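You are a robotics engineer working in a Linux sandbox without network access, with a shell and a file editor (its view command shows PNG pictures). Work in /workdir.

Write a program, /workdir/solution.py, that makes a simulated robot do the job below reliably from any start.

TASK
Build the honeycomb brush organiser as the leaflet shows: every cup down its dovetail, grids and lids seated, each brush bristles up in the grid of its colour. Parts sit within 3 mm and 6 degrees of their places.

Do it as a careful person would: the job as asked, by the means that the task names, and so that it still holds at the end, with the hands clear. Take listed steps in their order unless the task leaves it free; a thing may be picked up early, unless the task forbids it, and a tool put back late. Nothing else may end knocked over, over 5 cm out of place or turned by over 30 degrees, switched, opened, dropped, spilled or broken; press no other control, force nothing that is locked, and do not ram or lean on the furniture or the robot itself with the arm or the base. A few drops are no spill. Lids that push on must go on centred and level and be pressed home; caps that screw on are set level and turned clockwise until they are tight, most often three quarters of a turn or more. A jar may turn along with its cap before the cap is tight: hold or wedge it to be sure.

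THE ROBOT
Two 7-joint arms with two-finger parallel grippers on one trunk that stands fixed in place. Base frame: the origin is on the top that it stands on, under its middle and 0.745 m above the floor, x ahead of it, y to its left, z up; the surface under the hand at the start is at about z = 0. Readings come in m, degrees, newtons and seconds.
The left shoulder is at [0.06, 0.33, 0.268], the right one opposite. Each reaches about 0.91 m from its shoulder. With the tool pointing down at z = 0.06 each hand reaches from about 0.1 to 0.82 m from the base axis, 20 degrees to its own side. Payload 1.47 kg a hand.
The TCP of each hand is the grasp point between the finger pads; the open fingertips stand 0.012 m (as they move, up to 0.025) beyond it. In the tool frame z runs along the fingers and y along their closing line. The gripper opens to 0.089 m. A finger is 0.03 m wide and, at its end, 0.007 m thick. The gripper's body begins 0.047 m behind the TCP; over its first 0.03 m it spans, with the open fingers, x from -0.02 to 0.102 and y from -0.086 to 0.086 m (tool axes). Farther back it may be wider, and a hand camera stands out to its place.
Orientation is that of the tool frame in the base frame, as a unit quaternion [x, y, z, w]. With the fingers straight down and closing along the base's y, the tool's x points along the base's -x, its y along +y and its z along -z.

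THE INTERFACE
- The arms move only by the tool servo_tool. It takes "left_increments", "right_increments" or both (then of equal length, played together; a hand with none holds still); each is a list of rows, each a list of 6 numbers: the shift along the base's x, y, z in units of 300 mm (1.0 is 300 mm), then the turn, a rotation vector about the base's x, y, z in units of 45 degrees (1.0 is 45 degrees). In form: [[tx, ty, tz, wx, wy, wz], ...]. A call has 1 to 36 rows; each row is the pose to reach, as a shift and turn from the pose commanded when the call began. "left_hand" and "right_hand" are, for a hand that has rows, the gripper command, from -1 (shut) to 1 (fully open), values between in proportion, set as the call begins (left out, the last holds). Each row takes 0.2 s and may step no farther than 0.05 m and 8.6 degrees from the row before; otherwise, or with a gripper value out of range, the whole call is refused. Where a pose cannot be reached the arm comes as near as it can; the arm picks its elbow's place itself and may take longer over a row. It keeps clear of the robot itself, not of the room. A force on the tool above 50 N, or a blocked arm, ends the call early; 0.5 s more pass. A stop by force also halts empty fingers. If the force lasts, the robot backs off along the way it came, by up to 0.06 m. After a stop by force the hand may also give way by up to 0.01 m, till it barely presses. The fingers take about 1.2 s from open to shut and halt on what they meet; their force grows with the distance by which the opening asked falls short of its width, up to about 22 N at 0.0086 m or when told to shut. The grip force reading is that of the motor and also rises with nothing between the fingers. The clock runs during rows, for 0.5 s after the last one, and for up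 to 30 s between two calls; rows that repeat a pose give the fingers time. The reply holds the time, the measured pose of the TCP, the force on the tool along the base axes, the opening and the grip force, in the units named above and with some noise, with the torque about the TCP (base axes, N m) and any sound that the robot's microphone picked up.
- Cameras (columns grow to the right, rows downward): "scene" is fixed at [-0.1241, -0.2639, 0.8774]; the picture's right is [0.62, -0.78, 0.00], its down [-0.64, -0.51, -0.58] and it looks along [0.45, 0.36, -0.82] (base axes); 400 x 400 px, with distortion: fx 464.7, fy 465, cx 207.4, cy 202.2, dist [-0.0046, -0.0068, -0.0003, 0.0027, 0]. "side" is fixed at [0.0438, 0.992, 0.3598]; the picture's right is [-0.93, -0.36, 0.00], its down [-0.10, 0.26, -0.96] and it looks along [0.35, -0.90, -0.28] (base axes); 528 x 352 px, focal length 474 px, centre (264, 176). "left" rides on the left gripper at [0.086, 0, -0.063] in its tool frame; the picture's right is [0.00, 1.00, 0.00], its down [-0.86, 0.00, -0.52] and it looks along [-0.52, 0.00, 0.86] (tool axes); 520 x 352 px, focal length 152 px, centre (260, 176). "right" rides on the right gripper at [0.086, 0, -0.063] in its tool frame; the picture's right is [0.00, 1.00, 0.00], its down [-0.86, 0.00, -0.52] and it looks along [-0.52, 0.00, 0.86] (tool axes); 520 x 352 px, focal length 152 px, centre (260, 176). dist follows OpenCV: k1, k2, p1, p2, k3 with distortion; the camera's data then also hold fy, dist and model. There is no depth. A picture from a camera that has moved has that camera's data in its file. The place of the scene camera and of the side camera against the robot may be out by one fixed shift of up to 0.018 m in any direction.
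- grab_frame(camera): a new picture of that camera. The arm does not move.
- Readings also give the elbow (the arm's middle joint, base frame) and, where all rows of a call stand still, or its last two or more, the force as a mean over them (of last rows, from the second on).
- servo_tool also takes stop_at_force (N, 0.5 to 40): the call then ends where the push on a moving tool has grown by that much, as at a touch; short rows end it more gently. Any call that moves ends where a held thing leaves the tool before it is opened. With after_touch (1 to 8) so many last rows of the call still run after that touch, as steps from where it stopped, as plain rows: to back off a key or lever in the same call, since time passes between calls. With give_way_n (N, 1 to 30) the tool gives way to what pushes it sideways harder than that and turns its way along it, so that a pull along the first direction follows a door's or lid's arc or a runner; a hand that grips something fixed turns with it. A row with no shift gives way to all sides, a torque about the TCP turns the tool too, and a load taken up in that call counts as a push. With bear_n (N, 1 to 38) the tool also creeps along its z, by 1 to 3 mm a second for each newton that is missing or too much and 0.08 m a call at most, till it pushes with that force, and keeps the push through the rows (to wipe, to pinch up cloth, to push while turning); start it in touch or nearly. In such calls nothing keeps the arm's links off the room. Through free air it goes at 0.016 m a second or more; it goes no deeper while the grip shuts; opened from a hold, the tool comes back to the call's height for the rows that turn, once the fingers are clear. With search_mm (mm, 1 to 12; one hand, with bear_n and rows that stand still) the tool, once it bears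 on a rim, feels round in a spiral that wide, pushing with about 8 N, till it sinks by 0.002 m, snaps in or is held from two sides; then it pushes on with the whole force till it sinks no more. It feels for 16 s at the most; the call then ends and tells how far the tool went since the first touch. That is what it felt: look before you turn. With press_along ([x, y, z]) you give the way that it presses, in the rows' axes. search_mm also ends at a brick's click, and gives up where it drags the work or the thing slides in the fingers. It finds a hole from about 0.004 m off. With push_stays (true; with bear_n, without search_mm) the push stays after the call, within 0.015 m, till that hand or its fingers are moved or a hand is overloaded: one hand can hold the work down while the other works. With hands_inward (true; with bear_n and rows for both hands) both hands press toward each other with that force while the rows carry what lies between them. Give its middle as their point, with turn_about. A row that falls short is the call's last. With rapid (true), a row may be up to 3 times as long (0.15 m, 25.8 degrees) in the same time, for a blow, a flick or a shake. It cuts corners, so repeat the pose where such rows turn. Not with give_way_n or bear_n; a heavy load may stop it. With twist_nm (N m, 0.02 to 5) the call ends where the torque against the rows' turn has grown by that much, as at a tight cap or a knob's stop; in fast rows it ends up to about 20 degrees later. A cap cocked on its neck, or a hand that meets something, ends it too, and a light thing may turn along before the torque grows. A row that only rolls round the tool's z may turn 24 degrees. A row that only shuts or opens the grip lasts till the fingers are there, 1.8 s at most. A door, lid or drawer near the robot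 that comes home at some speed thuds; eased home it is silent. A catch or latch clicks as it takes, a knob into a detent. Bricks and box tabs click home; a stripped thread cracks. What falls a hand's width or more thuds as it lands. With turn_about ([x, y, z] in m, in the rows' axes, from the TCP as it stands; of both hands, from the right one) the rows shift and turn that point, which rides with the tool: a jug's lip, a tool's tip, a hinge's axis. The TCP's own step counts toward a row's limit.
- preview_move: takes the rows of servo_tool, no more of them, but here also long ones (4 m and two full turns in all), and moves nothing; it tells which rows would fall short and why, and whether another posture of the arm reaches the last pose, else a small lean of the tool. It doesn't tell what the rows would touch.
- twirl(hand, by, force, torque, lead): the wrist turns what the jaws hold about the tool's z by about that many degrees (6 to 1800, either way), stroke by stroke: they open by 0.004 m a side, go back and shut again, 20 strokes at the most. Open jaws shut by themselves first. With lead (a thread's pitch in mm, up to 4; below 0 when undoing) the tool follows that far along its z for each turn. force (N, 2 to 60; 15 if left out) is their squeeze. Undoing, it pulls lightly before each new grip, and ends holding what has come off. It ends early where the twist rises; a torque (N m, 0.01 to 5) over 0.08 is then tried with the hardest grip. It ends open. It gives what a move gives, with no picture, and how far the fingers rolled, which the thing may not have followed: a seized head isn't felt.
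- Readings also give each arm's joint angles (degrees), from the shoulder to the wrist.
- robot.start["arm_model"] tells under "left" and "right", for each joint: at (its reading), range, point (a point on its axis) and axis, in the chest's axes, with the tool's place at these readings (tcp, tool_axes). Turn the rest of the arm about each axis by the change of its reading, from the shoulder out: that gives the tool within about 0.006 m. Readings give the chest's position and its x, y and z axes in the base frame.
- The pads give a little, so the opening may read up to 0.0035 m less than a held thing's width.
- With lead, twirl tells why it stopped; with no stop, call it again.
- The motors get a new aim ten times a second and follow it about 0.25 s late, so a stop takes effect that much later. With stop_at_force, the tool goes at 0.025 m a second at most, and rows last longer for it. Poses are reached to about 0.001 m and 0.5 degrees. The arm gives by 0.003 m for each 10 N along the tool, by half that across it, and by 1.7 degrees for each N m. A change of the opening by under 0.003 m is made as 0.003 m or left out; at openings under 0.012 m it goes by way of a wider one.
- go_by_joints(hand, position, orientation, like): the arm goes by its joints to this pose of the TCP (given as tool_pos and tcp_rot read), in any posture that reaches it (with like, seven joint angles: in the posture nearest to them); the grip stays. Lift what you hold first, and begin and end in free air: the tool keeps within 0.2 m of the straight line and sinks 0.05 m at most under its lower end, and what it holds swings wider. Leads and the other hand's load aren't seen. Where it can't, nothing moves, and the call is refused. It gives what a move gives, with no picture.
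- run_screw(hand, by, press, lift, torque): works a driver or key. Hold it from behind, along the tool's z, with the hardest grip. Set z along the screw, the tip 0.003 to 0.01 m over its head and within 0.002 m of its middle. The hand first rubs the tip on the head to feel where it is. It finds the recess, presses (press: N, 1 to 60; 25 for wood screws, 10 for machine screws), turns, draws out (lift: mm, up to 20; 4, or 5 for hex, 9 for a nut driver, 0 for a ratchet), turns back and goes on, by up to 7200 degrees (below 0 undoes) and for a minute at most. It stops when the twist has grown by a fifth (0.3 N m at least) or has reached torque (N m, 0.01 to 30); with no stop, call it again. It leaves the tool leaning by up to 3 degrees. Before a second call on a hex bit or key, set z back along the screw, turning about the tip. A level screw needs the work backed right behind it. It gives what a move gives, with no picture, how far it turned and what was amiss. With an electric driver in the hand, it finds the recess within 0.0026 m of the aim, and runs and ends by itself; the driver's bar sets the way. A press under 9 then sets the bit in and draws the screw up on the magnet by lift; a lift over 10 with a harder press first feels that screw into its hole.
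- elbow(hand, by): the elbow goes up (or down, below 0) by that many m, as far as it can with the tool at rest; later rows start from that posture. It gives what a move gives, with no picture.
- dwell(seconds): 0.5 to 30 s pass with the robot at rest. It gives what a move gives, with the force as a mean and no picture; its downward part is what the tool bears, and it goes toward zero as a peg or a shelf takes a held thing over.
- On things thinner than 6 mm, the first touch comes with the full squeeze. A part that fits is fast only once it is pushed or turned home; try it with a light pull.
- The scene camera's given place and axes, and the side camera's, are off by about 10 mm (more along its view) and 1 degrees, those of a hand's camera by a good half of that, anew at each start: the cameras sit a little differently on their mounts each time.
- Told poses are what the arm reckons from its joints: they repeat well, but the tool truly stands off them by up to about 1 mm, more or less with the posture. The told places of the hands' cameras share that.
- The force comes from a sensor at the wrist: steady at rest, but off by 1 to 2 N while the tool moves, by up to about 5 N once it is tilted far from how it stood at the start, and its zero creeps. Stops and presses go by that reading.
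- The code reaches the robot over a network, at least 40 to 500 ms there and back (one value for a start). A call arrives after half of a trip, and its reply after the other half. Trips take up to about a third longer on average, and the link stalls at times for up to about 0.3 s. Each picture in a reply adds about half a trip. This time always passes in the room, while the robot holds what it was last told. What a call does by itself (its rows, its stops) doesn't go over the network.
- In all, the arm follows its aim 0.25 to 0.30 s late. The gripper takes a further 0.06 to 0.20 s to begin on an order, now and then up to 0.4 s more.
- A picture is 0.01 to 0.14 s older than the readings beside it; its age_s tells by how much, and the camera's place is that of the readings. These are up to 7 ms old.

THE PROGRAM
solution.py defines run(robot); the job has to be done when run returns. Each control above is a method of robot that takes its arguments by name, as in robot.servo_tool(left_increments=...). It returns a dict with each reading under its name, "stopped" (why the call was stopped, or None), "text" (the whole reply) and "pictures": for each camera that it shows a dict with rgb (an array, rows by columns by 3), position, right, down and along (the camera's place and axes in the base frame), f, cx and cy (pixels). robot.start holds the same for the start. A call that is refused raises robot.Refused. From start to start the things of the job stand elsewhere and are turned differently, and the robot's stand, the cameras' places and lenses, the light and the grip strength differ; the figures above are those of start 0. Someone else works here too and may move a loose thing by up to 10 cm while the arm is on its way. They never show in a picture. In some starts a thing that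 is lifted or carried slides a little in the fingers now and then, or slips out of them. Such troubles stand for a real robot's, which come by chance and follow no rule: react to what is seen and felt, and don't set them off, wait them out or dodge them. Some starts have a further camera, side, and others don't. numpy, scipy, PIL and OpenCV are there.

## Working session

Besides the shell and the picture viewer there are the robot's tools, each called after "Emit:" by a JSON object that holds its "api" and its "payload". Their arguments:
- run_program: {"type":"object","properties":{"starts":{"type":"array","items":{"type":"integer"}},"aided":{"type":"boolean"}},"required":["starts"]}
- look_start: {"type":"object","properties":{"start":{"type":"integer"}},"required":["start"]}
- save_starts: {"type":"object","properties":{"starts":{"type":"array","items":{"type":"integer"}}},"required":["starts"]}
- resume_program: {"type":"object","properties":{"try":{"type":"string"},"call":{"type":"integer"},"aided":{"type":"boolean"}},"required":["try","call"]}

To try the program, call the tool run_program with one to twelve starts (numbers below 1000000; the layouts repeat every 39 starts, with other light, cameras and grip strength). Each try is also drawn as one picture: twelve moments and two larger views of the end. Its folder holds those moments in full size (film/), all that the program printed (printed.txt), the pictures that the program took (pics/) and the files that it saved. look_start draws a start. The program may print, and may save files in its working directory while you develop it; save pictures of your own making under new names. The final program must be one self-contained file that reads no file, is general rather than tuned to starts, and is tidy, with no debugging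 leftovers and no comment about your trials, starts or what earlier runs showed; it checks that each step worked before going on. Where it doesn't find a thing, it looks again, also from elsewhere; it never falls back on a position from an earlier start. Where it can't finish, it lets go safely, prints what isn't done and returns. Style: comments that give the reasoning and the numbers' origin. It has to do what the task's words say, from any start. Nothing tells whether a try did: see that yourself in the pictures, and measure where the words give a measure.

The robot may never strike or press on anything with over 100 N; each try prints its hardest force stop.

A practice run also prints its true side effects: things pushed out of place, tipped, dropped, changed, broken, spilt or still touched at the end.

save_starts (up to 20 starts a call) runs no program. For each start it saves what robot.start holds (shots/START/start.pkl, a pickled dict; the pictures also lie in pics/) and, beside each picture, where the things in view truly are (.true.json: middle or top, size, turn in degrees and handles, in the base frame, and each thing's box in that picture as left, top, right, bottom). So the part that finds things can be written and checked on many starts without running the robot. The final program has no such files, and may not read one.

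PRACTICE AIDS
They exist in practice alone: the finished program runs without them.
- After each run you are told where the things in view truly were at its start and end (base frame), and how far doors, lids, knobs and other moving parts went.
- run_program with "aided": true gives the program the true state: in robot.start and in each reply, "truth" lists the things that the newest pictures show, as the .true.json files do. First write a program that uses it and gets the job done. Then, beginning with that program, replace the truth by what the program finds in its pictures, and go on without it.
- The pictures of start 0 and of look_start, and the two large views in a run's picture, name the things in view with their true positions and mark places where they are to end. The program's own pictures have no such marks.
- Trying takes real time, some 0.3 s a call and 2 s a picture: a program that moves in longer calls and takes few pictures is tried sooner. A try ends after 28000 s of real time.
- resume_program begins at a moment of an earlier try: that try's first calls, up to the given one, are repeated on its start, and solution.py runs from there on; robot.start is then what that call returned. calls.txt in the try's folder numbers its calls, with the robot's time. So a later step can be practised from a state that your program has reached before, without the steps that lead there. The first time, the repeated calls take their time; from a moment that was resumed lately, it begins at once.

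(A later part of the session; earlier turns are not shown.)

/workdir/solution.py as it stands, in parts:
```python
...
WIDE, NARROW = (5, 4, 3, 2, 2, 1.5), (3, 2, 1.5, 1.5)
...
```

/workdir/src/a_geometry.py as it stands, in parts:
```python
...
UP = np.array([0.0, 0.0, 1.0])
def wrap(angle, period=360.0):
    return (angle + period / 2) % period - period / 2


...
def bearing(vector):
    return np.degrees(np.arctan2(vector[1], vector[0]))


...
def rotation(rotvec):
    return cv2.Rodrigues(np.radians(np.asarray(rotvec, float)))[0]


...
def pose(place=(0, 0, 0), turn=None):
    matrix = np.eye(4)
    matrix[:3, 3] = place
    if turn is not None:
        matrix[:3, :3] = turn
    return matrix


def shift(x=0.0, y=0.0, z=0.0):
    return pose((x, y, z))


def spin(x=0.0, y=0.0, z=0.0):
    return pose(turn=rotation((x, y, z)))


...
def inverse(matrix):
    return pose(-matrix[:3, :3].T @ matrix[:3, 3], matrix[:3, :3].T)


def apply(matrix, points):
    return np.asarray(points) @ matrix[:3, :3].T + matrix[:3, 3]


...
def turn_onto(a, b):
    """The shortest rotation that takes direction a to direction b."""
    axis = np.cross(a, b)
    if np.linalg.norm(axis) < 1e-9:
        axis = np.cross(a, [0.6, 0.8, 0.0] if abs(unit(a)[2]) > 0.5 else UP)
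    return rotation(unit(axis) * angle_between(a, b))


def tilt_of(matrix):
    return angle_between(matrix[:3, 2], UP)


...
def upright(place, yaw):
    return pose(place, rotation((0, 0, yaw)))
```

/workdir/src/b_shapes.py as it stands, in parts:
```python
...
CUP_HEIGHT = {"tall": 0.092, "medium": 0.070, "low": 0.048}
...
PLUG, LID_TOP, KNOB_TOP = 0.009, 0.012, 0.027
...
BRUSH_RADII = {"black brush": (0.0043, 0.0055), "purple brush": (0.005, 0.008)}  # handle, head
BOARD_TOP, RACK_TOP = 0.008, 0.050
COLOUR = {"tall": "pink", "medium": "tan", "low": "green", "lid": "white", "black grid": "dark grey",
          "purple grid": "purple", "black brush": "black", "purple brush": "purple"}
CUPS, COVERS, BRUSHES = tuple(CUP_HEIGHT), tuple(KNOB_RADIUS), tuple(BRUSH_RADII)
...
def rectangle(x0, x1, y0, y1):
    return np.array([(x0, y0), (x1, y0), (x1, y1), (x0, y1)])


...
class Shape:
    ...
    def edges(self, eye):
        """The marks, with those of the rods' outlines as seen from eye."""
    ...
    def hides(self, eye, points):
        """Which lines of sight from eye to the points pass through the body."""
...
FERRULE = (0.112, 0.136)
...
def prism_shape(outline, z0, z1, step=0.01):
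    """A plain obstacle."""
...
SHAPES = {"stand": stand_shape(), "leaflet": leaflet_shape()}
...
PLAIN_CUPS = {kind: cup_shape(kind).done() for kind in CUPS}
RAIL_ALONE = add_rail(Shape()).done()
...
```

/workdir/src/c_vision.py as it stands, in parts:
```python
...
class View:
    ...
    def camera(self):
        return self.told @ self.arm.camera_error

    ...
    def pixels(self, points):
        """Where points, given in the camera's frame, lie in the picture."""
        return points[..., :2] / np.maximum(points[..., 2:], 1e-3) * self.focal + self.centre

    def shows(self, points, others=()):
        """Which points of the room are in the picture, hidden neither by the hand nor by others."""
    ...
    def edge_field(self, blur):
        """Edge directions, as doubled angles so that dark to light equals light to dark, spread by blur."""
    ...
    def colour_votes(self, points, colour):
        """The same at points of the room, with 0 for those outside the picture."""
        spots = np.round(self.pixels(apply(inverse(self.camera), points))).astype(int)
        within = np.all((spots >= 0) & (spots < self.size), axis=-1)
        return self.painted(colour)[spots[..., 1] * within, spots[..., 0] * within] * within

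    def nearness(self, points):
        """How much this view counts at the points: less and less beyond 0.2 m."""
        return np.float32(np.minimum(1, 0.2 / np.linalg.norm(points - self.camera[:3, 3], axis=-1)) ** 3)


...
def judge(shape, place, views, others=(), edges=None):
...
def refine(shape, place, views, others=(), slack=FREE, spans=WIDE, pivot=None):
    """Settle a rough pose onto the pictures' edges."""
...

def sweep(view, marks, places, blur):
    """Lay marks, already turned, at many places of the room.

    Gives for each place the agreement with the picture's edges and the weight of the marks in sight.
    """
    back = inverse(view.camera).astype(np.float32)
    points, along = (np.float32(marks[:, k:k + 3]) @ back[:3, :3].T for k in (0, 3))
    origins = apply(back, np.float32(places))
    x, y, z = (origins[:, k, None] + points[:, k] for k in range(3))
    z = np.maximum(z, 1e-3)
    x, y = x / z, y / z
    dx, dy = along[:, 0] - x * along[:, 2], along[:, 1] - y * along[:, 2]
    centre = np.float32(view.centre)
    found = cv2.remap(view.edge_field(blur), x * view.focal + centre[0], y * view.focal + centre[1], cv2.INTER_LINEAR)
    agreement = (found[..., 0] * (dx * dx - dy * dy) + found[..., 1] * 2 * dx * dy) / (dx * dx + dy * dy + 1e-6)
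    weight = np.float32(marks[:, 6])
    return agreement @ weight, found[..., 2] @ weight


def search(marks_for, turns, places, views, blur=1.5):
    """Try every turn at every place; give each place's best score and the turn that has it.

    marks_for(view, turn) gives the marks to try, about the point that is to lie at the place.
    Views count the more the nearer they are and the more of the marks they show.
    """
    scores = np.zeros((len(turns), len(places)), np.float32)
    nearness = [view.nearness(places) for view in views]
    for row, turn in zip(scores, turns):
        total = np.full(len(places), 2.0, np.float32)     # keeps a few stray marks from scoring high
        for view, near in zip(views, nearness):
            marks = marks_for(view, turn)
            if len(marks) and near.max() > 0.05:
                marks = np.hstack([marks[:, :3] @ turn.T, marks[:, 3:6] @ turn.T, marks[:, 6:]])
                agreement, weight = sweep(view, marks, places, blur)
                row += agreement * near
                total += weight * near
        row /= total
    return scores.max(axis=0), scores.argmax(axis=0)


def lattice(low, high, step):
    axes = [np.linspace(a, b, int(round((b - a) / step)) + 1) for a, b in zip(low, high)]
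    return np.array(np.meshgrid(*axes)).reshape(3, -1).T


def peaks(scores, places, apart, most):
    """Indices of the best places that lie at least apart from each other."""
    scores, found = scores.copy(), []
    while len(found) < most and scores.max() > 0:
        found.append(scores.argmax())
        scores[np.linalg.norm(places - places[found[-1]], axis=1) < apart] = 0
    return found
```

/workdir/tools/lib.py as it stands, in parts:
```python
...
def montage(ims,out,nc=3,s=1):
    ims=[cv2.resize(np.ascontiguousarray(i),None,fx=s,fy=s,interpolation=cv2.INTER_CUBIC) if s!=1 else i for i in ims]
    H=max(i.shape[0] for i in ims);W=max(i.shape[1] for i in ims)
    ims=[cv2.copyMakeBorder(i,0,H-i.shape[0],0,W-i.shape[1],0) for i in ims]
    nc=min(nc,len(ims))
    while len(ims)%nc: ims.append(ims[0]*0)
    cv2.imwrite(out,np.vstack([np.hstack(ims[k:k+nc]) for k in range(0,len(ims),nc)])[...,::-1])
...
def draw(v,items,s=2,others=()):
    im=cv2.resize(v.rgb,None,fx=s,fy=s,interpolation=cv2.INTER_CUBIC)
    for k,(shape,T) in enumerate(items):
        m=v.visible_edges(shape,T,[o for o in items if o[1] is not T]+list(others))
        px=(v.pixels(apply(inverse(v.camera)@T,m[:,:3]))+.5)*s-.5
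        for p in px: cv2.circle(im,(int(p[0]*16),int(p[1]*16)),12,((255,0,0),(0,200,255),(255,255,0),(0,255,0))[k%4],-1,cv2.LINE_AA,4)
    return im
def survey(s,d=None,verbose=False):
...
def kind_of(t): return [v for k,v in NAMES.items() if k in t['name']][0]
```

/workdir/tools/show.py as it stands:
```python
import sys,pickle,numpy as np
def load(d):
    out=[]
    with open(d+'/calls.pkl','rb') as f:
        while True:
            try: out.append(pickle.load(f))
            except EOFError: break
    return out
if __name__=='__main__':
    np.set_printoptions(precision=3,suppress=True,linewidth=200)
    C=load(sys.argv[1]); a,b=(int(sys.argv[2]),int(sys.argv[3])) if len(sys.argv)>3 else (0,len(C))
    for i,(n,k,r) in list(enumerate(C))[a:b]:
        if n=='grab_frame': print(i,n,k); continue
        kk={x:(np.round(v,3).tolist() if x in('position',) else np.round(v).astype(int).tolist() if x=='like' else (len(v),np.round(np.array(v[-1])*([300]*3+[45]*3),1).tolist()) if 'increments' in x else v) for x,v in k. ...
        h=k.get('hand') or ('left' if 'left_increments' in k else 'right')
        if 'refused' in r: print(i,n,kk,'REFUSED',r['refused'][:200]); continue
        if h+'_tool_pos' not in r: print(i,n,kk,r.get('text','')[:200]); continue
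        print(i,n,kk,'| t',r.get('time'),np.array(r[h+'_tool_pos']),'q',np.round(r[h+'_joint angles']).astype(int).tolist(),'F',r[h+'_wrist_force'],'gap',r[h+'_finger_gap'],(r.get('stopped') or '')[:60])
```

```bash
cd /workdir && cat >> src/e_finding.py <<'EOF'


# ----------------------------------------------------------------------------
# Finding the other things.
# ----------------------------------------------------------------------------
def nearest(views, point, most, within=0.42):
    """The views that have point in the picture from close by."""
    ranked = sorted(views, key=lambda view: -view.nearness(point))
    return [view for view in ranked if np.linalg.norm(view.camera[:3, 3] - point) < within
            and view.colour_votes(point, "white")][:most]


def find_leaflet(views):
    """The leaflet leans back by 30 degrees on an easel, somewhere along the back of the table."""
    shape, places = SHAPES["leaflet"], lattice((0.42, 0.0, 0), (0.6, 0.44, 0), 0.004)
    turns = [rotation((0, 0, yaw)) @ rotation((0, 30, 0)) for yaw in range(-14, 15, 2)]
    scores, best = search(lambda view, turn: shape.marks[::2], turns, places, views)
    k = scores.argmax()
    fit = refine(shape, pose(places[k], turns[best[k]]), views, slack=(3, 3, 1, 0.3, 0.5, 1), pivot=(0, 0, 0))
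    return fit if fit.support > 0.35 else None      # its thin lines bear less than a body's edges


def attitudes(tilts, step, rolls):
    """Turns that tilt a thing's axis by each of tilts, toward all sides, step degrees apart."""
    return [rotation((0, 0, side)) @ rotation((0, tilt, 0)) @ rotation((0, 0, roll)) for tilt in tilts
            for side in np.linspace(0, 360, max(1, round(360 * np.sin(np.radians(tilt)) / step)), endpoint=False)
            for roll in rolls]


def ways_to_rest(kind, fallen):
    """How a part may lie: the height of a point on its axis, the heights above the table at which
    that point may be, the part's turns, and colours that have to show near that point."""
    paint = SHAPES[kind].paint
    standing = attitudes((0, 14), 14, range(0, 60, 10))     # one foot on the board's edge tilts a part
    if kind in BRUSHES:
        ferrule = np.mean(FERRULE)
        if fallen:
            return ferrule, np.arange(0.005, 0.17, 0.003), attitudes(range(0, 101, 5), 5, [0]), {"copper": [UP * ferrule]}
        return ferrule, [ferrule + BOARD_TOP], [np.eye(3)], paint
    if kind in CUPS:
        height = CUP_HEIGHT[kind]
        if fallen:
            ball = UP * height / 2 + 0.015 * np.vstack([np.eye(3), -np.eye(3)])
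            turns = attitudes((30, 45, 60, 75, 90, 105, 165, 180), 10, (0, 30))
            return height / 2, np.arange(0.026, 0.058, 0.004), turns, {COLOUR[kind]: ball}
        return height, [height + 0.001, height + 0.007], standing, paint
    if fallen:
        turns = attitudes((0, 15, 30, 50, 70, 90), 16, range(0, 60, 15))
        return LID_TOP, np.arange(0.012, 0.125, 0.004), turns, {"warm": [UP * 0.019], COLOUR[kind]: 0.4 * paint[COLOUR[kind]]}
    return LID_TOP, np.arange(0.012, 0.025, 0.004), standing, paint


def colour_share(views, points, colour):
    """How much of points (places by points by 3) has the colour, over the views that show them."""
    agree, total = 0.0, 0.05
    for view in views:
        votes, near = view.colour_votes(points, colour), view.nearness(points[:, 0])
        agree, total = agree + (votes > 0).mean(axis=1) * near, total + (votes != 0).mean(axis=1) * near
    return agree / total


def likeness(kind, place, views, others):
    """How well the worst of a part's colours shows where it should; 1 if none of it is in sight."""
    shares = []
    for colour, points in SHAPES[kind].paint.items():
        points = apply(place, points)
        votes = np.concatenate([view.colour_votes(points, colour)[view.shows(points, others)] for view in views])
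        shares.append(((votes > 0).sum() + 0.5) / ((votes != 0).sum() + 0.5))
    return min(shares)


def fitting_shape(kind):
    """Loose cups are fitted without their rail, whose side is judged afterwards."""
    return PLAIN_CUPS.get(kind, SHAPES[kind])


def guesses(kind, fallen, views, low, high, is_taken, most):
    """Rough poses at which the pictures suggest a part of this kind, the likeliest first."""
    shape, (anchor, heights, turns, paint) = fitting_shape(kind), ways_to_rest(kind, fallen)
    step = 0.004 if fallen and kind in CUPS else 0.003
    cells = {}
    for height in heights:
        places = lattice((*low, height), (*high, height), step)
        for colour, points in paint.items():
            places = places[colour_share(views, places[:, None] + points - UP * anchor, colour) > 0.45]
        for place in places[~is_taken(places)]:
            cells.setdefault(tuple(place // (0.03 if kind in BRUSHES else 0.07)), []).append(place)
    found = []
    # Which edges are in sight, and where an outline runs, is worked out once for each cell of places.
    for places in map(np.array, cells.values()):
        middle = places.mean(axis=0)

        def marks_for(view, turn):
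            eye = turn.T @ (view.camera[:3, 3] - middle) + UP * anchor
            marks = shape.edges(eye)
            marks = marks[np.abs(marks[:, 2] - anchor) < (0.03 if kind in CUPS and not fallen else 0.07)]
            return marks[~shape.hides(eye, marks[:, :3])] - (0, 0, anchor, 0, 0, 0, 0)

        scores, best = search(marks_for, turns, places, nearest(views, middle, 4))
        found += [(scores[k], *places[k], best[k]) for k in peaks(scores, places, 0.012, 3)]
    found = np.array(found).reshape(-1, 5)
    return [pose(found[k, 1:4], turns[int(found[k, 4])]) @ shift(z=-anchor)
            for k in peaks(found[:, 0], found[:, 1:4], 0.012, most)] if len(found) else []


def look_alikes(kind, place):
    """Poses that a rough search cannot tell from place."""
    if kind in CUPS and tilt_of(place) > 40:
        ends = (np.eye(4), shift(z=CUP_HEIGHT[kind]) @ spin(x=180))
        return [place @ end @ spin(z=roll) for end in ends for roll in range(0, 60, 15)]
    return [place, place @ spin(z=60)] if "grid" in kind else [place]


def best_fit(kind, place, views, others):
    shape = fitting_shape(kind)
    views = nearest(views, apply(place, shape.middle), 6)
    fits = [refine(shape, alike, views, others) for alike in look_alikes(kind, place)]
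    fit = refine(shape, max(fits, key=lambda fit: fit.support).pose, views, others, spans=NARROW)
    fit.likeness = likeness(kind, fit.pose, views, others) if views else 0
    return fit


def rail_votes(kind, place, view, others):
    """For each of a cup's six sides, how much the picture speaks for the rail being there.

    Edges that a rail would show count for it where they are found, and against it where not.
    """
    votes = []
    for side in range(0, 360, 60):
        trial = place @ spin(z=side)
        fit = judge(RAIL_ALONE, trial, [view], [(PLAIN_CUPS[kind], place), *others])
        votes.append((fit.support - 0.35) * fit.seen)
    return np.array(votes)
EOF
cat > src/f_world.py <<'EOF'


# ----------------------------------------------------------------------------
# What is where.
# ----------------------------------------------------------------------------
KIT = {"black brush": 3, "purple brush": 3, "tall": 2, "low": 2, "medium": 2, "purple grid": 1, "black grid": 1, "lid": 4}
TABLE = (0.08, -0.46), (0.6, 0.82)      # the part of the table that the hands can work on


class Thing:
    def __init__(self, kind, place, shape=None):
        self.kind, self.pose, self.shape = kind, place, shape or SHAPES[kind]
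        self.rail_votes = np.zeros(6)
        self.slot = None    # once it is built in

    @property
    def middle(self):
        return apply(self.pose, self.shape.middle)

    def fills(self, points):
        """Which points lie in the room that it takes up."""
        x, y, z = apply(inverse(self.pose), points).T
        if self.kind == "leaflet":
            return (x > -0.005) & (np.abs(y) < 0.22)
        radius = 0.012 if self.kind in BRUSHES else 0.032
        return (np.hypot(x, y) < radius) & (z > -0.003) & (z < 2 * self.shape.middle[2] + 0.002)

    def weigh_rail(self, views, others):
        """Add what the views say about the rail, and turn the cup's x axis to the likeliest side."""
        self.rail_votes += sum(rail_votes(self.kind, self.pose, view, others) for view in views)
        side = self.rail_votes.argmax()
        self.pose, self.rail_votes = self.pose @ spin(z=60 * side), np.roll(self.rail_votes, -side)


class World:
    def __init__(self):
        self.things = []
        self.stand = self.rack = None

    def add(self, kind, place, shape=None):
        self.things.append(Thing(kind, place, shape))
        return self.things[-1]

    def of_kind(self, *kinds):
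        return [thing for thing in self.things if thing.kind in kinds]

    def bodies(self, *but):
        return [(thing.shape, thing.pose) for thing in self.things if thing not in but]

    def missing(self, kind):
        return KIT[kind] - len(self.of_kind(kind))

    def is_taken(self, points):
        return np.any([thing.fills(points) for thing in self.things if thing.kind != "rack"], axis=0)

    def seek(self, views, low=TABLE[0], high=TABLE[1]):
        """Look in the views for all parts that are missing: first standing, then fallen."""
        known = list(self.things)
        for fallen, kind in itertools.product((False, True), KIT):
            if not self.missing(kind):
                continue
            rough = guesses(kind, fallen, views, low, high, self.is_taken, 4 + 3 * self.missing(kind))
            fits = [best_fit(kind, place, views, self.bodies()) for place in rough]
            print(kind,fallen,' | '.join('%.2f %.2f %d'%(f.support,f.likeness,f.seen) for f in fits)) #DEV
            for fit in sorted(fits, key=lambda fit: -fit.support * fit.likeness):
                middle = apply(fit.pose, SHAPES[kind].middle)
                if (self.missing(kind) and fit.support > 0.48 and fit.likeness > 0.45 and fit.seen > 30
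                        and not self.is_taken(middle[None])[0]):
                    self.add(kind, fit.pose)
            if kind in BRUSHES:
                self.place_rack()
        # Now that it is known what hides what, fit them once more.
        for thing in self.of_kind(*KIT):
            if thing not in known:
                near, others = nearest(views, thing.middle, 6), self.bodies(thing)
                thing.pose = refine(fitting_shape(thing.kind), thing.pose, near, others, spans=NARROW).pose
                if thing.kind in CUPS:
                    thing.weigh_rail(near, others)

    def place_rack(self):
        """The rack is a block that stands 20 mm out round the brushes' feet."""
        feet = [thing.pose[:2, 3] for thing in self.of_kind(*BRUSHES) if thing.slot is None and tilt_of(thing.pose) < 10]
        if len(feet) >= 5:
            middle, size, yaw = cv2.minAreaRect(np.float32(feet))
            x, y = np.array(size) / 2 + 0.021
            self.rack = self.rack or self.add("rack", None, SHAPES["lid"])
            self.rack.pose = upright((*middle, 0), yaw)
            self.rack.shape = prism_shape(rectangle(-x, x, -y, y), 0, RACK_TOP, 0.005)
EOF
cat >> tools/lib.py <<'EOF'
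def compare(W,tr,verbose=True):
    bad=0
    for t in tr:
        k=kind_of(t); c=[th for th in W.of_kind(k)]
        if not c: print('   MISSING',k); bad+=1; continue
        def cen(th): return apply(th.pose,(.003 if k in CUPS else 0,0,th.shape.middle[2]))
        th=min(c,key=lambda th:np.linalg.norm(cen(th)-t['centre'])); e=(cen(th)-t['centre'])*1000
        per={'lid':60,'stand':60}.get(k,120 if 'grid' in k else 360)
        dy=wrap(bearing(th.pose[:3,0])-t['yaw']-(180 if k in CUPS else 0),per) if k not in BRUSHES else 0
        flag=np.linalg.norm(e)>2.5 or abs(dy)>4 or abs(tilt_of(th.pose)-t['tilt'])>3
        bad+=flag
        if flag or verbose: print('  ','!!' if flag else '  ',k,e.round(1),'yaw %.0f tilt %.0f/%d'%(dy,tilt_of(th.pose),t['tilt']),th.rail_votes.round(0) if k in CUPS else '')
    return bad
EOF
cat > /tmp/t.py <<'EOF'
from lib import *
import time
ims=[]
for s in map(int,sys.argv[1:]):
    C,A,V,stand=survey(s); V=[v for v in V if v.n]
    t=time.time(); W=World(); W.stand=W.add('stand',stand); W.add('leaflet',find_leaflet([v for v in V if v.camera[0,3]>.3]).pose)
    W.seek(V); print(s,'time',time.time()-t,{k:W.missing(k) for k in KIT if W.missing(k)})
    compare(W,C[0][2]['truth'],False)
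    print([t.rail_votes.round(0).tolist() for t in W.of_kind(*CUPS)])
    ims+=[draw(v,W.bodies()) for v in V if v.n in (7,30)]
montage(ims,'v/a.png',2,.9)
EOF
./py /tmp/t.py 0 4 9 22
```

```text
black brush False 0.51 0.56 199 | 0.57 0.87 191
purple brush False 0.54 0.80 160 | 0.50 0.88 209 | 0.48 0.54 95
tall False 0.63 1.00 461 | 0.58 1.00 440 | 0.21 0.82 410 | 0.30 1.00 446 | 0.40 1.00 454 | 0.29 1.00 438 | 0.20 1.00 371 | 0.20 0.25 496 | 0.16 0.44 505 | 0.16 0.49 435
low False 0.67 1.00 327 | 0.68 1.00 400 | 0.32 1.00 318 | 0.38 0.97 305 | 0.69 1.00 330 | 0.36 1.00 219 | 0.30 0.41 249 | 0.26 1.00 314 | 0.19 0.70 299 | 0.17 0.48 292
medium False 0.70 0.91 373 | 0.70 1.00 383 | 0.54 0.94 381 | 0.29 0.94 397 | 0.27 0.60 194 | 0.33 0.97 374 | 0.27 0.75 374 | 0.25 0.87 237 | 0.20 1.00 427 | 0.20 0.63 225
purple grid False 0.61 0.68 377 | 0.19 0.48 376 | 0.16 0.25 356
black grid False 0.62 0.76 328 | 0.33 0.36 314 | 0.31 0.43 290 | 0.31 0.35 188 | 0.28 0.45 358 | 0.21 0.36 361 | 0.14 0.33 98
lid False 0.67 0.81 238 | 0.65 0.84 252 | 0.72 0.89 145 | 0.69 0.97 246 | 0.78 0.76 173 | 0.49 0.89 146 | 0.42 0.84 261 | 0.22 0.52 253 | 0.18 0.46 212 | 0.20 0.35 258 | 0.16 0.40 226 | 0.18 0.51 224 | 0.13 0.43 248 | 0.15 0.52 245 | 0.17 0.43 179 | 0.12 0.55 236
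black brush True 0.45 0.47 88 | 0.63 0.60 78 | 0.25 0.07 108 | 0.28 0.09 131 | 0.28 0.09 160 | 0.23 0.02 110 | 0.58 0.20 74
purple brush True 0.35 0.14 79 | 0.60 0.54 65 | 0.26 0.19 154 | 0.38 0.38 46 | 0.50 0.73 57 | 0.23 0.45 61 | 0.34 0.08 32
0 time 338.9933307170868 {}
   !! stand [ 0.1 -0.2  5.5] yaw -0 tilt 0/0 
   !! purple brush [  1.1  -4.2 -17.1] yaw 0 tilt 4/0 
[[8.0, -3.0, -2.0, -16.0, -24.0, -12.0], [10.0, -9.0, -7.0, -2.0, -3.0, -1.0], [24.0, -10.0, -11.0, -8.0, -9.0, -12.0], [15.0, -6.0, -10.0, -11.0, -7.0, -5.0], [11.0, -12.0, -13.0, -7.0, -1.0, -4.0], [14.0, -3.0, -8.0, -10.0, -9.0, -2.0]]
black brush False 0.59 0.76 219 | 0.63 0.78 192 | 0.56 0.76 225 | 0.37 0.39 217 | 0.50 0.29 197
purple brush False 0.62 0.84 220 | 0.62 0.66 162 | 0.63 0.87 174
tall False 0.69 1.00 454 | 0.31 0.97 456 | 0.27 1.00 418 | 0.23 0.97 445 | 0.23 1.00 484 | 0.22 0.91 465 | 0.20 0.55 407 | 0.20 0.90 364 | 0.17 0.70 388 | 0.17 0.52 437
low False 0.68 0.93 297 | 0.67 1.00 322 | 0.55 1.00 316 | 0.39 1.00 314 | 0.42 1.00 189 | 0.36 0.93 286 | 0.45 1.00 168 | 0.41 0.93 288 | 0.41 0.97 303 | 0.20 0.88 223
medium False 0.76 0.93 317 | 0.70 0.94 418 | 0.35 0.95 461 | 0.26 0.97 313 | 0.30 0.97 337 | 0.25 0.89 429 | 0.22 0.40 307 | 0.27 0.95 232 | 0.23 0.51 248 | 0.26 0.94 273
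purple grid False 0.72 0.60 376
black grid False 0.76 0.60 355 | 0.76 0.60 355 | 0.19 0.56 94 | 0.18 0.81 88 | 0.18 0.33 92 | 0.18 0.85 45
lid False 0.81 0.84 268 | 0.85 1.00 187 | 0.81 0.84 276 | 0.80 0.90 217 | 0.84 1.00 187 | 0.80 0.90 216 | 0.85 1.00 187 | 0.34 0.84 270 | 0.14 0.41 242 | 0.15 0.40 243 | 0.13 0.25 259 | 0.18 0.35 198 | 0.18 0.47 185 | 0.80 0.90 217 | 0.15 0.41 224 | 0.15 0.52 214
tall True 0.76 1.00 295 | 0.38 0.75 333 | 0.76 1.00 295 | 0.27 0.40 361 | 0.38 1.00 294 | 0.26 0.78 302 | 0.29 0.51 165
4 time 25.662055730819702 {}
   !! stand [-0.  -0.1  5.5] yaw -1 tilt 0/0 
   !! purple brush [-0.1 -0.2  2.6] yaw 0 tilt 0/0 
   !! purple brush [-0.4 -0.3  3.3] yaw 0 tilt 1/0 
[[7.0, -1.0, -11.0, -17.0, -12.0, -0.0], [8.0, -9.0, -11.0, -8.0, -8.0, -2.0], [13.0, -3.0, -4.0, -8.0, -7.0, -4.0], [9.0, -4.0, -3.0, -5.0, -9.0, -6.0], [21.0, -6.0, 4.0, -2.0, -12.0, -12.0], [5.0, -4.0, -25.0, -18.0, -1.0, 0.0]]
black brush False 0.59 0.80 221 | 0.52 0.69 191 | 0.58 0.71 221
purple brush False 0.59 0.59 164 | 0.56 0.78 224 | 0.59 0.81 173
tall False 0.65 0.97 467 | 0.30 0.97 467 | 0.29 0.97 467 | 0.21 0.97 471 | 0.20 0.92 303 | 0.17 0.44 434 | 0.18 0.92 293 | 0.25 0.63 303 | 0.17 0.92 305 | 0.15 0.67 278
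low False 0.71 0.78 246 | 0.71 0.84 309 | 0.41 0.78 196 | 0.49 0.84 308 | 0.32 0.84 292 | 0.40 0.87 239 | 0.41 0.92 213 | 0.40 1.00 175 | 0.28 0.87 307 | 0.21 0.74 316
medium False 0.73 0.87 335 | 0.71 0.94 400 | 0.43 0.97 407 | 0.28 0.91 362 | 0.60 0.97 400 | 0.34 0.84 321 | 0.24 0.28 397 | 0.24 0.95 229 | 0.24 0.49 254 | 0.26 0.82 254
purple grid False 0.75 0.52 321
black grid False 0.68 0.81 312 | 0.42 0.92 338 | 0.34 0.84 283 | 0.32 0.60 44 | 0.23 0.20 43 | 0.21 0.20 45 | 0.23 0.11 74
lid False 0.73 0.84 273 | 0.73 0.81 247 | 0.76 1.00 187 | 0.68 0.94 252 | 0.76 1.00 188 | 0.31 0.97 260 | 0.65 0.81 247 | 0.18 0.25 189 | 0.31 0.08 31 | 0.28 0.38 31 | 0.19 0.46 203 | 0.18 0.40 244 | 0.25 0.38 196 | 0.23 0.43 174 | 0.19 0.51 268 | 0.24 0.51 145
tall True 0.72 1.00 181 | 0.38 0.84 240 | 0.37 1.00 233 | 0.35 0.30 174 | 0.32 0.55 265 | 0.24 0.03 198 | 0.29 0.47 200
9 time 25.056514978408813 {}
   !! stand [-0.3 -0.1  5.5] yaw 0 tilt 0/0 
   !! black brush [-0.6 -1.3  2.2] yaw 0 tilt 0/0 
   !! black brush [-0.7 -1.6  2.7] yaw 0 tilt 0/0 
   !! tall [1.  0.2 0.6] yaw -1 tilt 121/59 [  0.   0.  -0. -13. -16.  -9.]
   !! purple brush [-0.3 -1.3  3.6] yaw 0 tilt 0/0 
   !! purple brush [-0.4 -1.8  3.8] yaw 0 tilt 0/0 
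   !! purple brush [-0.4 -1.4  3.8] yaw 0 tilt 1/0 
[[3.0, -1.0, -6.0, -14.0, -17.0, -2.0], [17.0, -6.0, -5.0, -1.0, -2.0, -8.0], [6.0, -6.0, -8.0, -6.0, -5.0, -5.0], [8.0, 0.0, -7.0, -6.0, -9.0, -6.0], [9.0, -1.0, -2.0, -3.0, -7.0, -5.0], [0.0, 0.0, -0.0, -13.0, -16.0, -9.0]]
black brush False 0.59 0.79 188 | 0.64 0.77 219 | 0.52 0.28 198 | 0.64 0.71 217 | 0.46 0.22 210 | 0.24 0.29 196 | 0.13 0.30 194
purple brush False 0.67 0.82 169 | 0.66 0.84 221 | 0.68 0.68 168
tall False 0.58 1.00 429 | 0.58 1.00 426 | 0.22 0.73 422 | 0.27 0.97 419 | 0.19 0.64 423 | 0.15 0.83 521 | 0.16 0.84 470 | 0.17 0.84 461 | 0.16 0.40 450 | 0.16 0.84 450
low False 0.49 1.00 257 | 0.52 1.00 293 | 0.37 1.00 300 | 0.47 0.96 254 | 0.51 1.00 290 | 0.45 1.00 253 | 0.42 1.00 169 | 0.40 0.84 193 | 0.41 0.52 183 | 0.24 0.96 236
medium False 0.58 0.97 364 | 0.57 1.00 448 | 0.28 1.00 357 | 0.24 0.93 363 | 0.25 1.00 343 | 0.22 0.97 349 | 0.32 1.00 435 | 0.15 0.83 434 | 0.26 1.00 441 | 0.29 0.29 239
purple grid False 0.71 0.68 361 | 0.19 0.28 345 | 0.24 0.45 336 | 0.21 0.37 362 | 0.25 0.12 316
black grid False 0.68 0.76 370 | 0.49 1.00 370 | 0.32 0.52 377 | 0.29 0.52 372 | 0.16 0.33 88 | 0.19 0.33 73 | 0.15 0.11 73
lid False 0.80 0.81 226 | 0.81 0.84 266 | 0.88 1.00 181 | 0.69 1.00 260 | 0.40 0.88 166 | 0.33 0.52 270 | 0.88 1.00 181 | 0.81 0.84 267 | 0.30 0.33 222 | 0.69 1.00 260 | 0.24 0.46 234 | 0.22 0.53 197 | 0.21 0.24 58 | 0.19 0.68 220 | 0.20 0.43 52 | 0.20 0.66 223
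tall True 0.61 1.00 533 | 0.24 0.75 367 | 0.43 1.00 327 | 0.24 0.67 483 | 0.22 0.42 354 | 0.26 0.56 285 | 0.30 0.90 360
22 time 28.088561058044434 {}
   !! stand [ 0.7 -0.3  5.5] yaw 0 tilt 0/0 
[[9.0, -2.0, -5.0, -8.0, -11.0, -6.0], [8.0, -2.0, -3.0, -12.0, -17.0, -10.0], [8.0, -4.0, -2.0, -8.0, -12.0, -10.0], [20.0, -13.0, -4.0, -3.0, -4.0, -12.0], [5.0, -9.0, -6.0, -3.0, -1.0, -6.0], [5.0, -15.0, -31.0, -32.0, -9.0, 0.0]]
```

```bash
cd /workdir && cat > /tmp/t.py <<'EOF'
from lib import *
ims=[]
for s in (9,4,22):
    C,A,V,stand=survey(s); V=[v for v in V if v.n]
    t=[t for t in C[0][2]['truth'] if t['tilt']>40][0]; c=np.array(t['centre'])
    for v in nearest(V,c,6):
        p=v.pixels(apply(inverse(v.camera),c))
        ims.append(cv2.getRectSubPix(v.rgb,(110,110),(float(p[0]),float(p[1]))))
    while len(ims)%6: ims.append(ims[0]*0)
montage(ims,'v/a.png',6,3)
EOF
./py /tmp/t.py
```

```text
(no output)
```

View /workdir/v/a.png

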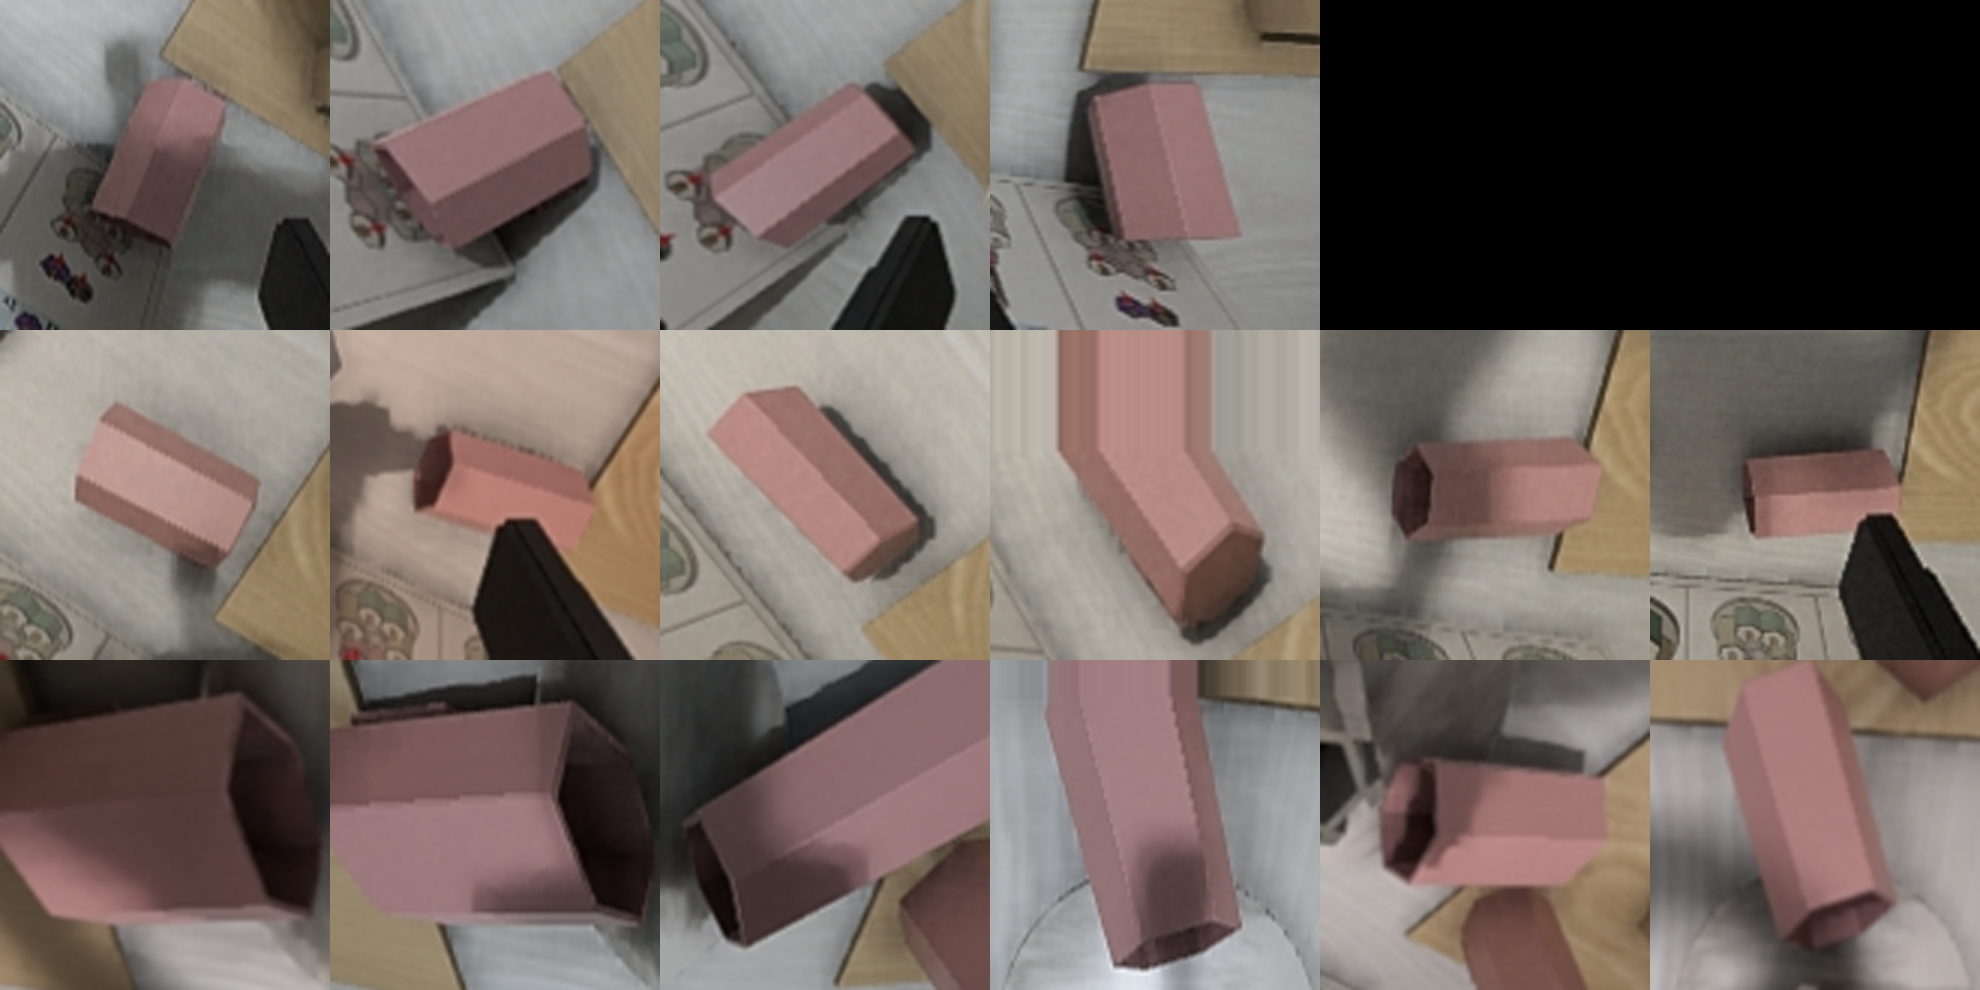

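```bash
cd /workdir && ./py - <<'EOF'
s=open('src/c_vision.py').read()
a=s.index("def sweep(view"); b=s.index("def search(")
s=s[:a]+'''def sweep(view, marks, places, blur):
    """Lay marks, already turned, at many places of the room: the same marks at all, or its own at each.

    Gives for each place the agreement with the picture's edges and the weight of the marks in sight.
    """
    back, marks = np.float32(inverse(view.camera)), np.float32(marks)
    points, along = (marks[..., k:k + 3] @ back[:3, :3].T for k in (0, 3))
    origins = apply(back, np.float32(places))
    x, y, z = (origins[:, k, None] + points[..., k] for k in range(3))
    z = np.maximum(z, 1e-3)
    x, y = x / z, y / z
    dx, dy = along[..., 0] - x * along[..., 2], along[..., 1] - y * along[..., 2]
    centre = np.float32(view.centre)
    found = cv2.remap(view.edge_field(blur), x * view.focal + centre[0], y * view.focal + centre[1], cv2.INTER_LINEAR)
    agreement = (found[..., 0] * (dx * dx - dy * dy) + found[..., 1] * 2 * dx * dy) / (dx * dx + dy * dy + 1e-6)
    return (agreement * marks[..., 6]).sum(axis=1), (found[..., 2] * marks[..., 6]).sum(axis=1)


'''+s[b:]
open('src/c_vision.py','w').write(s)

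s=open('src/e_finding.py').read()
a=s.index("def ways_to_rest("); b=s.index("def colour_share(")
s=s[:a]+'''def ways_to_rest(kind, fallen):
    """How a cup or cover may lie: the height of a point on its axis, the heights above the table at
    which that point may be, the part's turns, and colours that have to show near that point."""
    paint = SHAPES[kind].paint
    standing = attitudes((0, 14), 14, range(0, 60, 10))     # one foot on the board's edge tilts a part
    if kind in CUPS:
        height = CUP_HEIGHT[kind]
        if fallen:
            ball = UP * height / 2 + 0.015 * np.vstack([np.eye(3), -np.eye(3)])
            turns = attitudes((30, 45, 60, 75, 90), 10, (0, 30))
            return height / 2, np.arange(0.026, 0.058, 0.004), turns, {COLOUR[kind]: ball}
        return height, [height + 0.001, height + 0.007], standing, paint
    if fallen:
        turns = attitudes((0, 15, 30, 50, 70, 90), 16, range(0, 60, 15))
        return LID_TOP, np.arange(0.012, 0.125, 0.004), turns, {"warm": [UP * 0.019], COLOUR[kind]: 0.4 * paint[COLOUR[kind]]}
    return LID_TOP, np.arange(0.012, 0.025, 0.004), standing, paint


'''+s[b:]
s=s.replace('''def guesses(kind, fallen, views, low, high, is_taken, most):
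    """Rough poses at which the pictures suggest a part of this kind, the likeliest first."""
''','''def guesses(kind, fallen, views, low, high, is_taken, most):
    """Rough poses at which the pictures suggest a cup or cover of this kind, the likeliest first."""
''')
s=s.replace("tuple(place // (0.03 if kind in BRUSHES else 0.07))","tuple(place // 0.07)")
a=s.index("def look_alikes("); b=s.index("def rail_votes(")
s=s[:a]+'''def brush_guesses(kind, fallen, views, low, high, is_taken, most):
    """The same for a brush: a straight rod of the handle's colour that runs into a ferrule."""
    anchor, colour = 0.085, COLOUR[kind]
    axes = np.array([turn[:, 2] for turn in attitudes(range(0, 101, 5) if fallen else [0], 5, [0])])
    found = [np.zeros((0, 7))]
    for height in np.arange(0.005, 0.13, 0.003) if fallen else [anchor + BOARD_TOP]:
        places = lattice((*low, height), (*high, height), 0.003 if fallen else 0.002)
        places = places[colour_share(views, places[:, None], colour) > (0.6 if fallen else 0.4)]
        places = places[~is_taken(places)]
        above_table = axes[np.minimum(height - axes[:, 2] * anchor, height + axes[:, 2] * 0.07) > -0.002]
        for some in np.array_split(places, len(places) * len(above_table) // 30000 + 1):
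            rods = np.hstack([np.repeat(some, len(above_table), axis=0), np.tile(above_table, (len(some), 1))])
            for along, shade in ((-0.02, colour), (0.018, colour), (np.mean(FERRULE) - anchor, "warm")):
                rods = rods[colour_share(views, (rods[:, :3] + along * rods[:, 3:])[:, None], shade) > 0.4]
            score, total = np.zeros(len(rods)), np.full(len(rods), 2.0)
            for view in views if len(rods) else ():
                aside = np.cross(rods[:, 3:], rods[:, :3] - view.camera[:3, 3])
                aside *= BRUSH_RADII[kind][0] / np.linalg.norm(aside, axis=1, keepdims=True)
                marks = np.stack([np.column_stack([along * rods[:, 3:] + side * aside, rods[:, 3:], np.ones(len(rods))])
                                  for along in np.linspace(-0.03, 0.05, 8) for side in (-1, 1)], axis=1)
                agreement, weight = sweep(view, marks, rods[:, :3], 1.0)
                score, total = score + agreement * view.nearness(rods[:, :3]), total + weight * view.nearness(rods[:, :3])
            found.append(np.column_stack([score / total, rods]))
    found = np.vstack(found)
    return [pose(found[k, 1:4], turn_onto(UP, found[k, 4:])) @ shift(z=-anchor)
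            for k in peaks(found[:, 0], found[:, 1:4], 0.012, most)]


def look_alikes(kind, place):
    """Poses that a rough search cannot tell from place."""
    if kind in CUPS:
        ends = (np.eye(4), shift(z=CUP_HEIGHT[kind]) @ spin(x=180))
        return [place @ end @ spin(z=roll) for end in ends for roll in range(0, 60, 15 if 40 < tilt_of(place) < 140 else 60)]
    return [place, place @ spin(z=60)] if "grid" in kind else [place]


def best_fit(kind, place, views, others):
    """The best of the look-alikes; a toppled cup more likely leans mouth up, which settles a near tie."""
    shape = fitting_shape(kind)
    views = nearest(views, apply(place, shape.middle), 6)
    fits = [refine(shape, alike, views, others) for alike in look_alikes(kind, place)]
    fit = max(fits, key=lambda fit: fit.support + 0.02 * fit.pose[2, 2])
    fit = refine(shape, fit.pose, views, others, spans=NARROW)
    fit.likeness = likeness(kind, fit.pose, views, others) if views else 0
    return fit


'''+s[b:]
s=s.replace("""    found = np.array(found).reshape(-1, 5)
    return [pose(found[k, 1:4], turns[int(found[k, 4])]) @ shift(z=-anchor)
            for k in peaks(found[:, 0], found[:, 1:4], 0.012, most)] if len(found) else []""","""    found = np.array(found).reshape(-1, 5)
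    return [pose(found[k, 1:4], turns[int(found[k, 4])]) @ shift(z=-anchor)
            for k in peaks(found[:, 0], found[:, 1:4], 0.012, most)]""")
open('src/e_finding.py','w').write(s)
s=open('src/c_vision.py').read()
s=s.replace("while len(found) < most and scores.max() > 0:","while len(found) < most and scores.max(initial=0) > 0:")
open('src/c_vision.py','w').write(s)

s=open('src/f_world.py').read()
a=s.index("        known = list(self.things)"); b=s.index("        # Now that it is known")
s=s[:a]+'''        known, fits = list(self.things), {kind: [] for kind in KIT}
        # A weak fit is taken only once no fallen part explains the pictures better.
        for (fallen, enough), kind in itertools.product(((False, 0.55), (True, 0.42)), KIT):
            if not self.missing(kind):
                continue
            guess = brush_guesses if kind in BRUSHES else guesses
            for place in guess(kind, fallen, views, low, high, self.is_taken, 3 + 2 * self.missing(kind)):
                fits[kind].append(best_fit(kind, place, views, self.bodies()))
            if DEBUG: print(kind,fallen,' | '.join('%.2f %.2f %d'%(f.support,f.likeness,f.seen) for f in fits[kind])) #DEV
            for fit in sorted(fits[kind], key=lambda fit: -fit.support * np.sqrt(fit.likeness)):
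                middle = apply(fit.pose, SHAPES[kind].middle)
                if (self.missing(kind) and fit.support > enough - 0.08 * (kind in BRUSHES) and fit.likeness > 0.45
                        and fit.seen > 25 and not self.is_taken(middle[None])[0]):
                    self.add(kind, fit.pose)
            self.place_rack()
'''+s[b:]
s=s.replace("KIT = {","DEBUG = False #DEV\nKIT = {")
open('src/f_world.py','w').write(s)
EOF
sed -i 's/^ims=\[\]/ims=[]; import lib; lib.DEBUG=len(sys.argv)==2/' /dev/null
cat > /tmp/t.py <<'EOF'
from lib import *
import time,lib
lib.DEBUG=True
ims=[]
for s in map(int,sys.argv[1:]):
    C,A,V,stand=survey(s); V=[v for v in V if v.n]
    t=time.time(); W=World(); W.stand=W.add('stand',stand); W.add('leaflet',find_leaflet([v for v in V if v.camera[0,3]>.3]).pose)
    W.seek(V); print(s,'time',time.time()-t,{k:W.missing(k) for k in KIT if W.missing(k)})
    compare(W,[t for t in C[0][2]['truth'] if 'stand' not in t['name']],False)
    lib.DEBUG=False
    for k in BRUSHES:
        t=time.time(); W.things.remove(W.of_kind(k)[0]); g=brush_guesses(k,True,V,*TABLE,W.is_taken,5); print('fallen',k,time.time()-t,['%.2f %.2f'%(f.support,f.likeness) for f in [best_fit(k,p,V,W.bodies()) for p in g]])
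    ims+=[draw(v,W.bodies()) for v in V if v.n in (7,30)]
montage(ims,'v/a.png',2,.9)
EOF
./py /tmp/t.py 0 4 9 22
```

```text
black brush False 0.57 0.87 191 | 0.51 0.56 198 | 0.18 0.08 65 | 0.58 0.52 88 | 0.20 0.03 211 | 0.15 0.19 229 | 0.15 0.03 229 | 0.13 0.08 65
purple brush False 0.52 0.92 209 | 0.54 0.80 161 | 0.47 0.54 96
tall False 0.63 1.00 461 | 0.58 1.00 440 | 0.21 0.82 410 | 0.30 1.00 446 | 0.40 1.00 454 | 0.29 1.00 438 | 0.20 1.00 371
low False 0.67 1.00 327 | 0.68 1.00 400 | 0.57 0.97 144 | 0.44 1.00 141 | 0.69 1.00 330 | 0.43 1.00 87 | 0.43 1.00 81
medium False 0.70 0.91 373 | 0.70 1.00 383 | 0.55 0.94 193 | 0.29 0.94 397 | 0.28 0.65 134 | 0.33 0.97 374 | 0.27 0.75 374
purple grid False 0.61 0.68 376 | 0.21 0.51 346 | 0.16 0.25 356
black grid False 0.62 0.76 328 | 0.33 0.36 314 | 0.31 0.43 290 | 0.31 0.35 188 | 0.28 0.45 358
lid False 0.67 0.81 237 | 0.65 0.84 252 | 0.72 0.89 145 | 0.69 0.97 246 | 0.78 0.76 173 | 0.49 0.89 146 | 0.42 0.84 261 | 0.22 0.52 253 | 0.18 0.46 212 | 0.20 0.35 258 | 0.16 0.40 226
0 time 19.103590488433838 {}
   !! purple brush [-0.3 -0.1  2.5] yaw 0 tilt 1/0 
   !! purple brush [ 0.8 -3.5  1.8] yaw 0 tilt 3/0 
fallen black brush 131.19882798194885 ['0.60 0.84', '0.36 0.36', '0.38 0.28', '0.27 0.08', '0.25 0.08']
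fallen purple brush 11.82774043083191 ['0.49 0.77', '0.55 0.92', '0.30 0.35', '0.27 0.03', '0.22 0.33']
4 time 29.593860387802124 {}
   !! purple brush [-0.1 -0.2  2.6] yaw 0 tilt 0/0 
   !! purple brush [-0.4 -0.2  3.4] yaw 0 tilt 0/0 
fallen black brush 91.08582639694214 ['0.71 0.94', '0.43 0.28', '0.33 0.10', '0.35 0.28', '0.21 0.04']
fallen purple brush 8.333028078079224 ['0.59 0.76', '0.33 0.45', '0.32 0.04', '0.30 0.04', '0.19 0.03']
9 time 25.09700584411621 {}
   !! black brush [-0.7 -1.6  2.6] yaw 0 tilt 0/0 
   !! purple brush [-0.3 -1.4  3.6] yaw 0 tilt 0/0 
   !! purple brush [-0.4 -1.8  3.8] yaw 0 tilt 0/0 
   !! purple brush [-0.3 -1.4  3.8] yaw 0 tilt 1/0 
fallen black brush 70.28766632080078 ['0.70 0.93', '0.43 0.05', '0.36 0.09', '0.34 0.05', '0.27 0.16']
fallen purple brush 6.266374111175537 ['0.57 0.87', '0.32 0.16', '0.29 0.22', '0.35 0.04', '0.35 0.04']
22 time 34.83400511741638 {}
fallen black brush 117.342129945755 ['0.68 0.68', '0.13 0.08', '0.40 0.29', '0.01 0.08', '0.15 0.08']
fallen purple brush 11.678747415542603 ['0.61 0.90', '0.43 0.33', '0.40 0.16', '0.37 0.28', '0.40 0.03']sed: couldn't edit /dev/null: not a regular file
```

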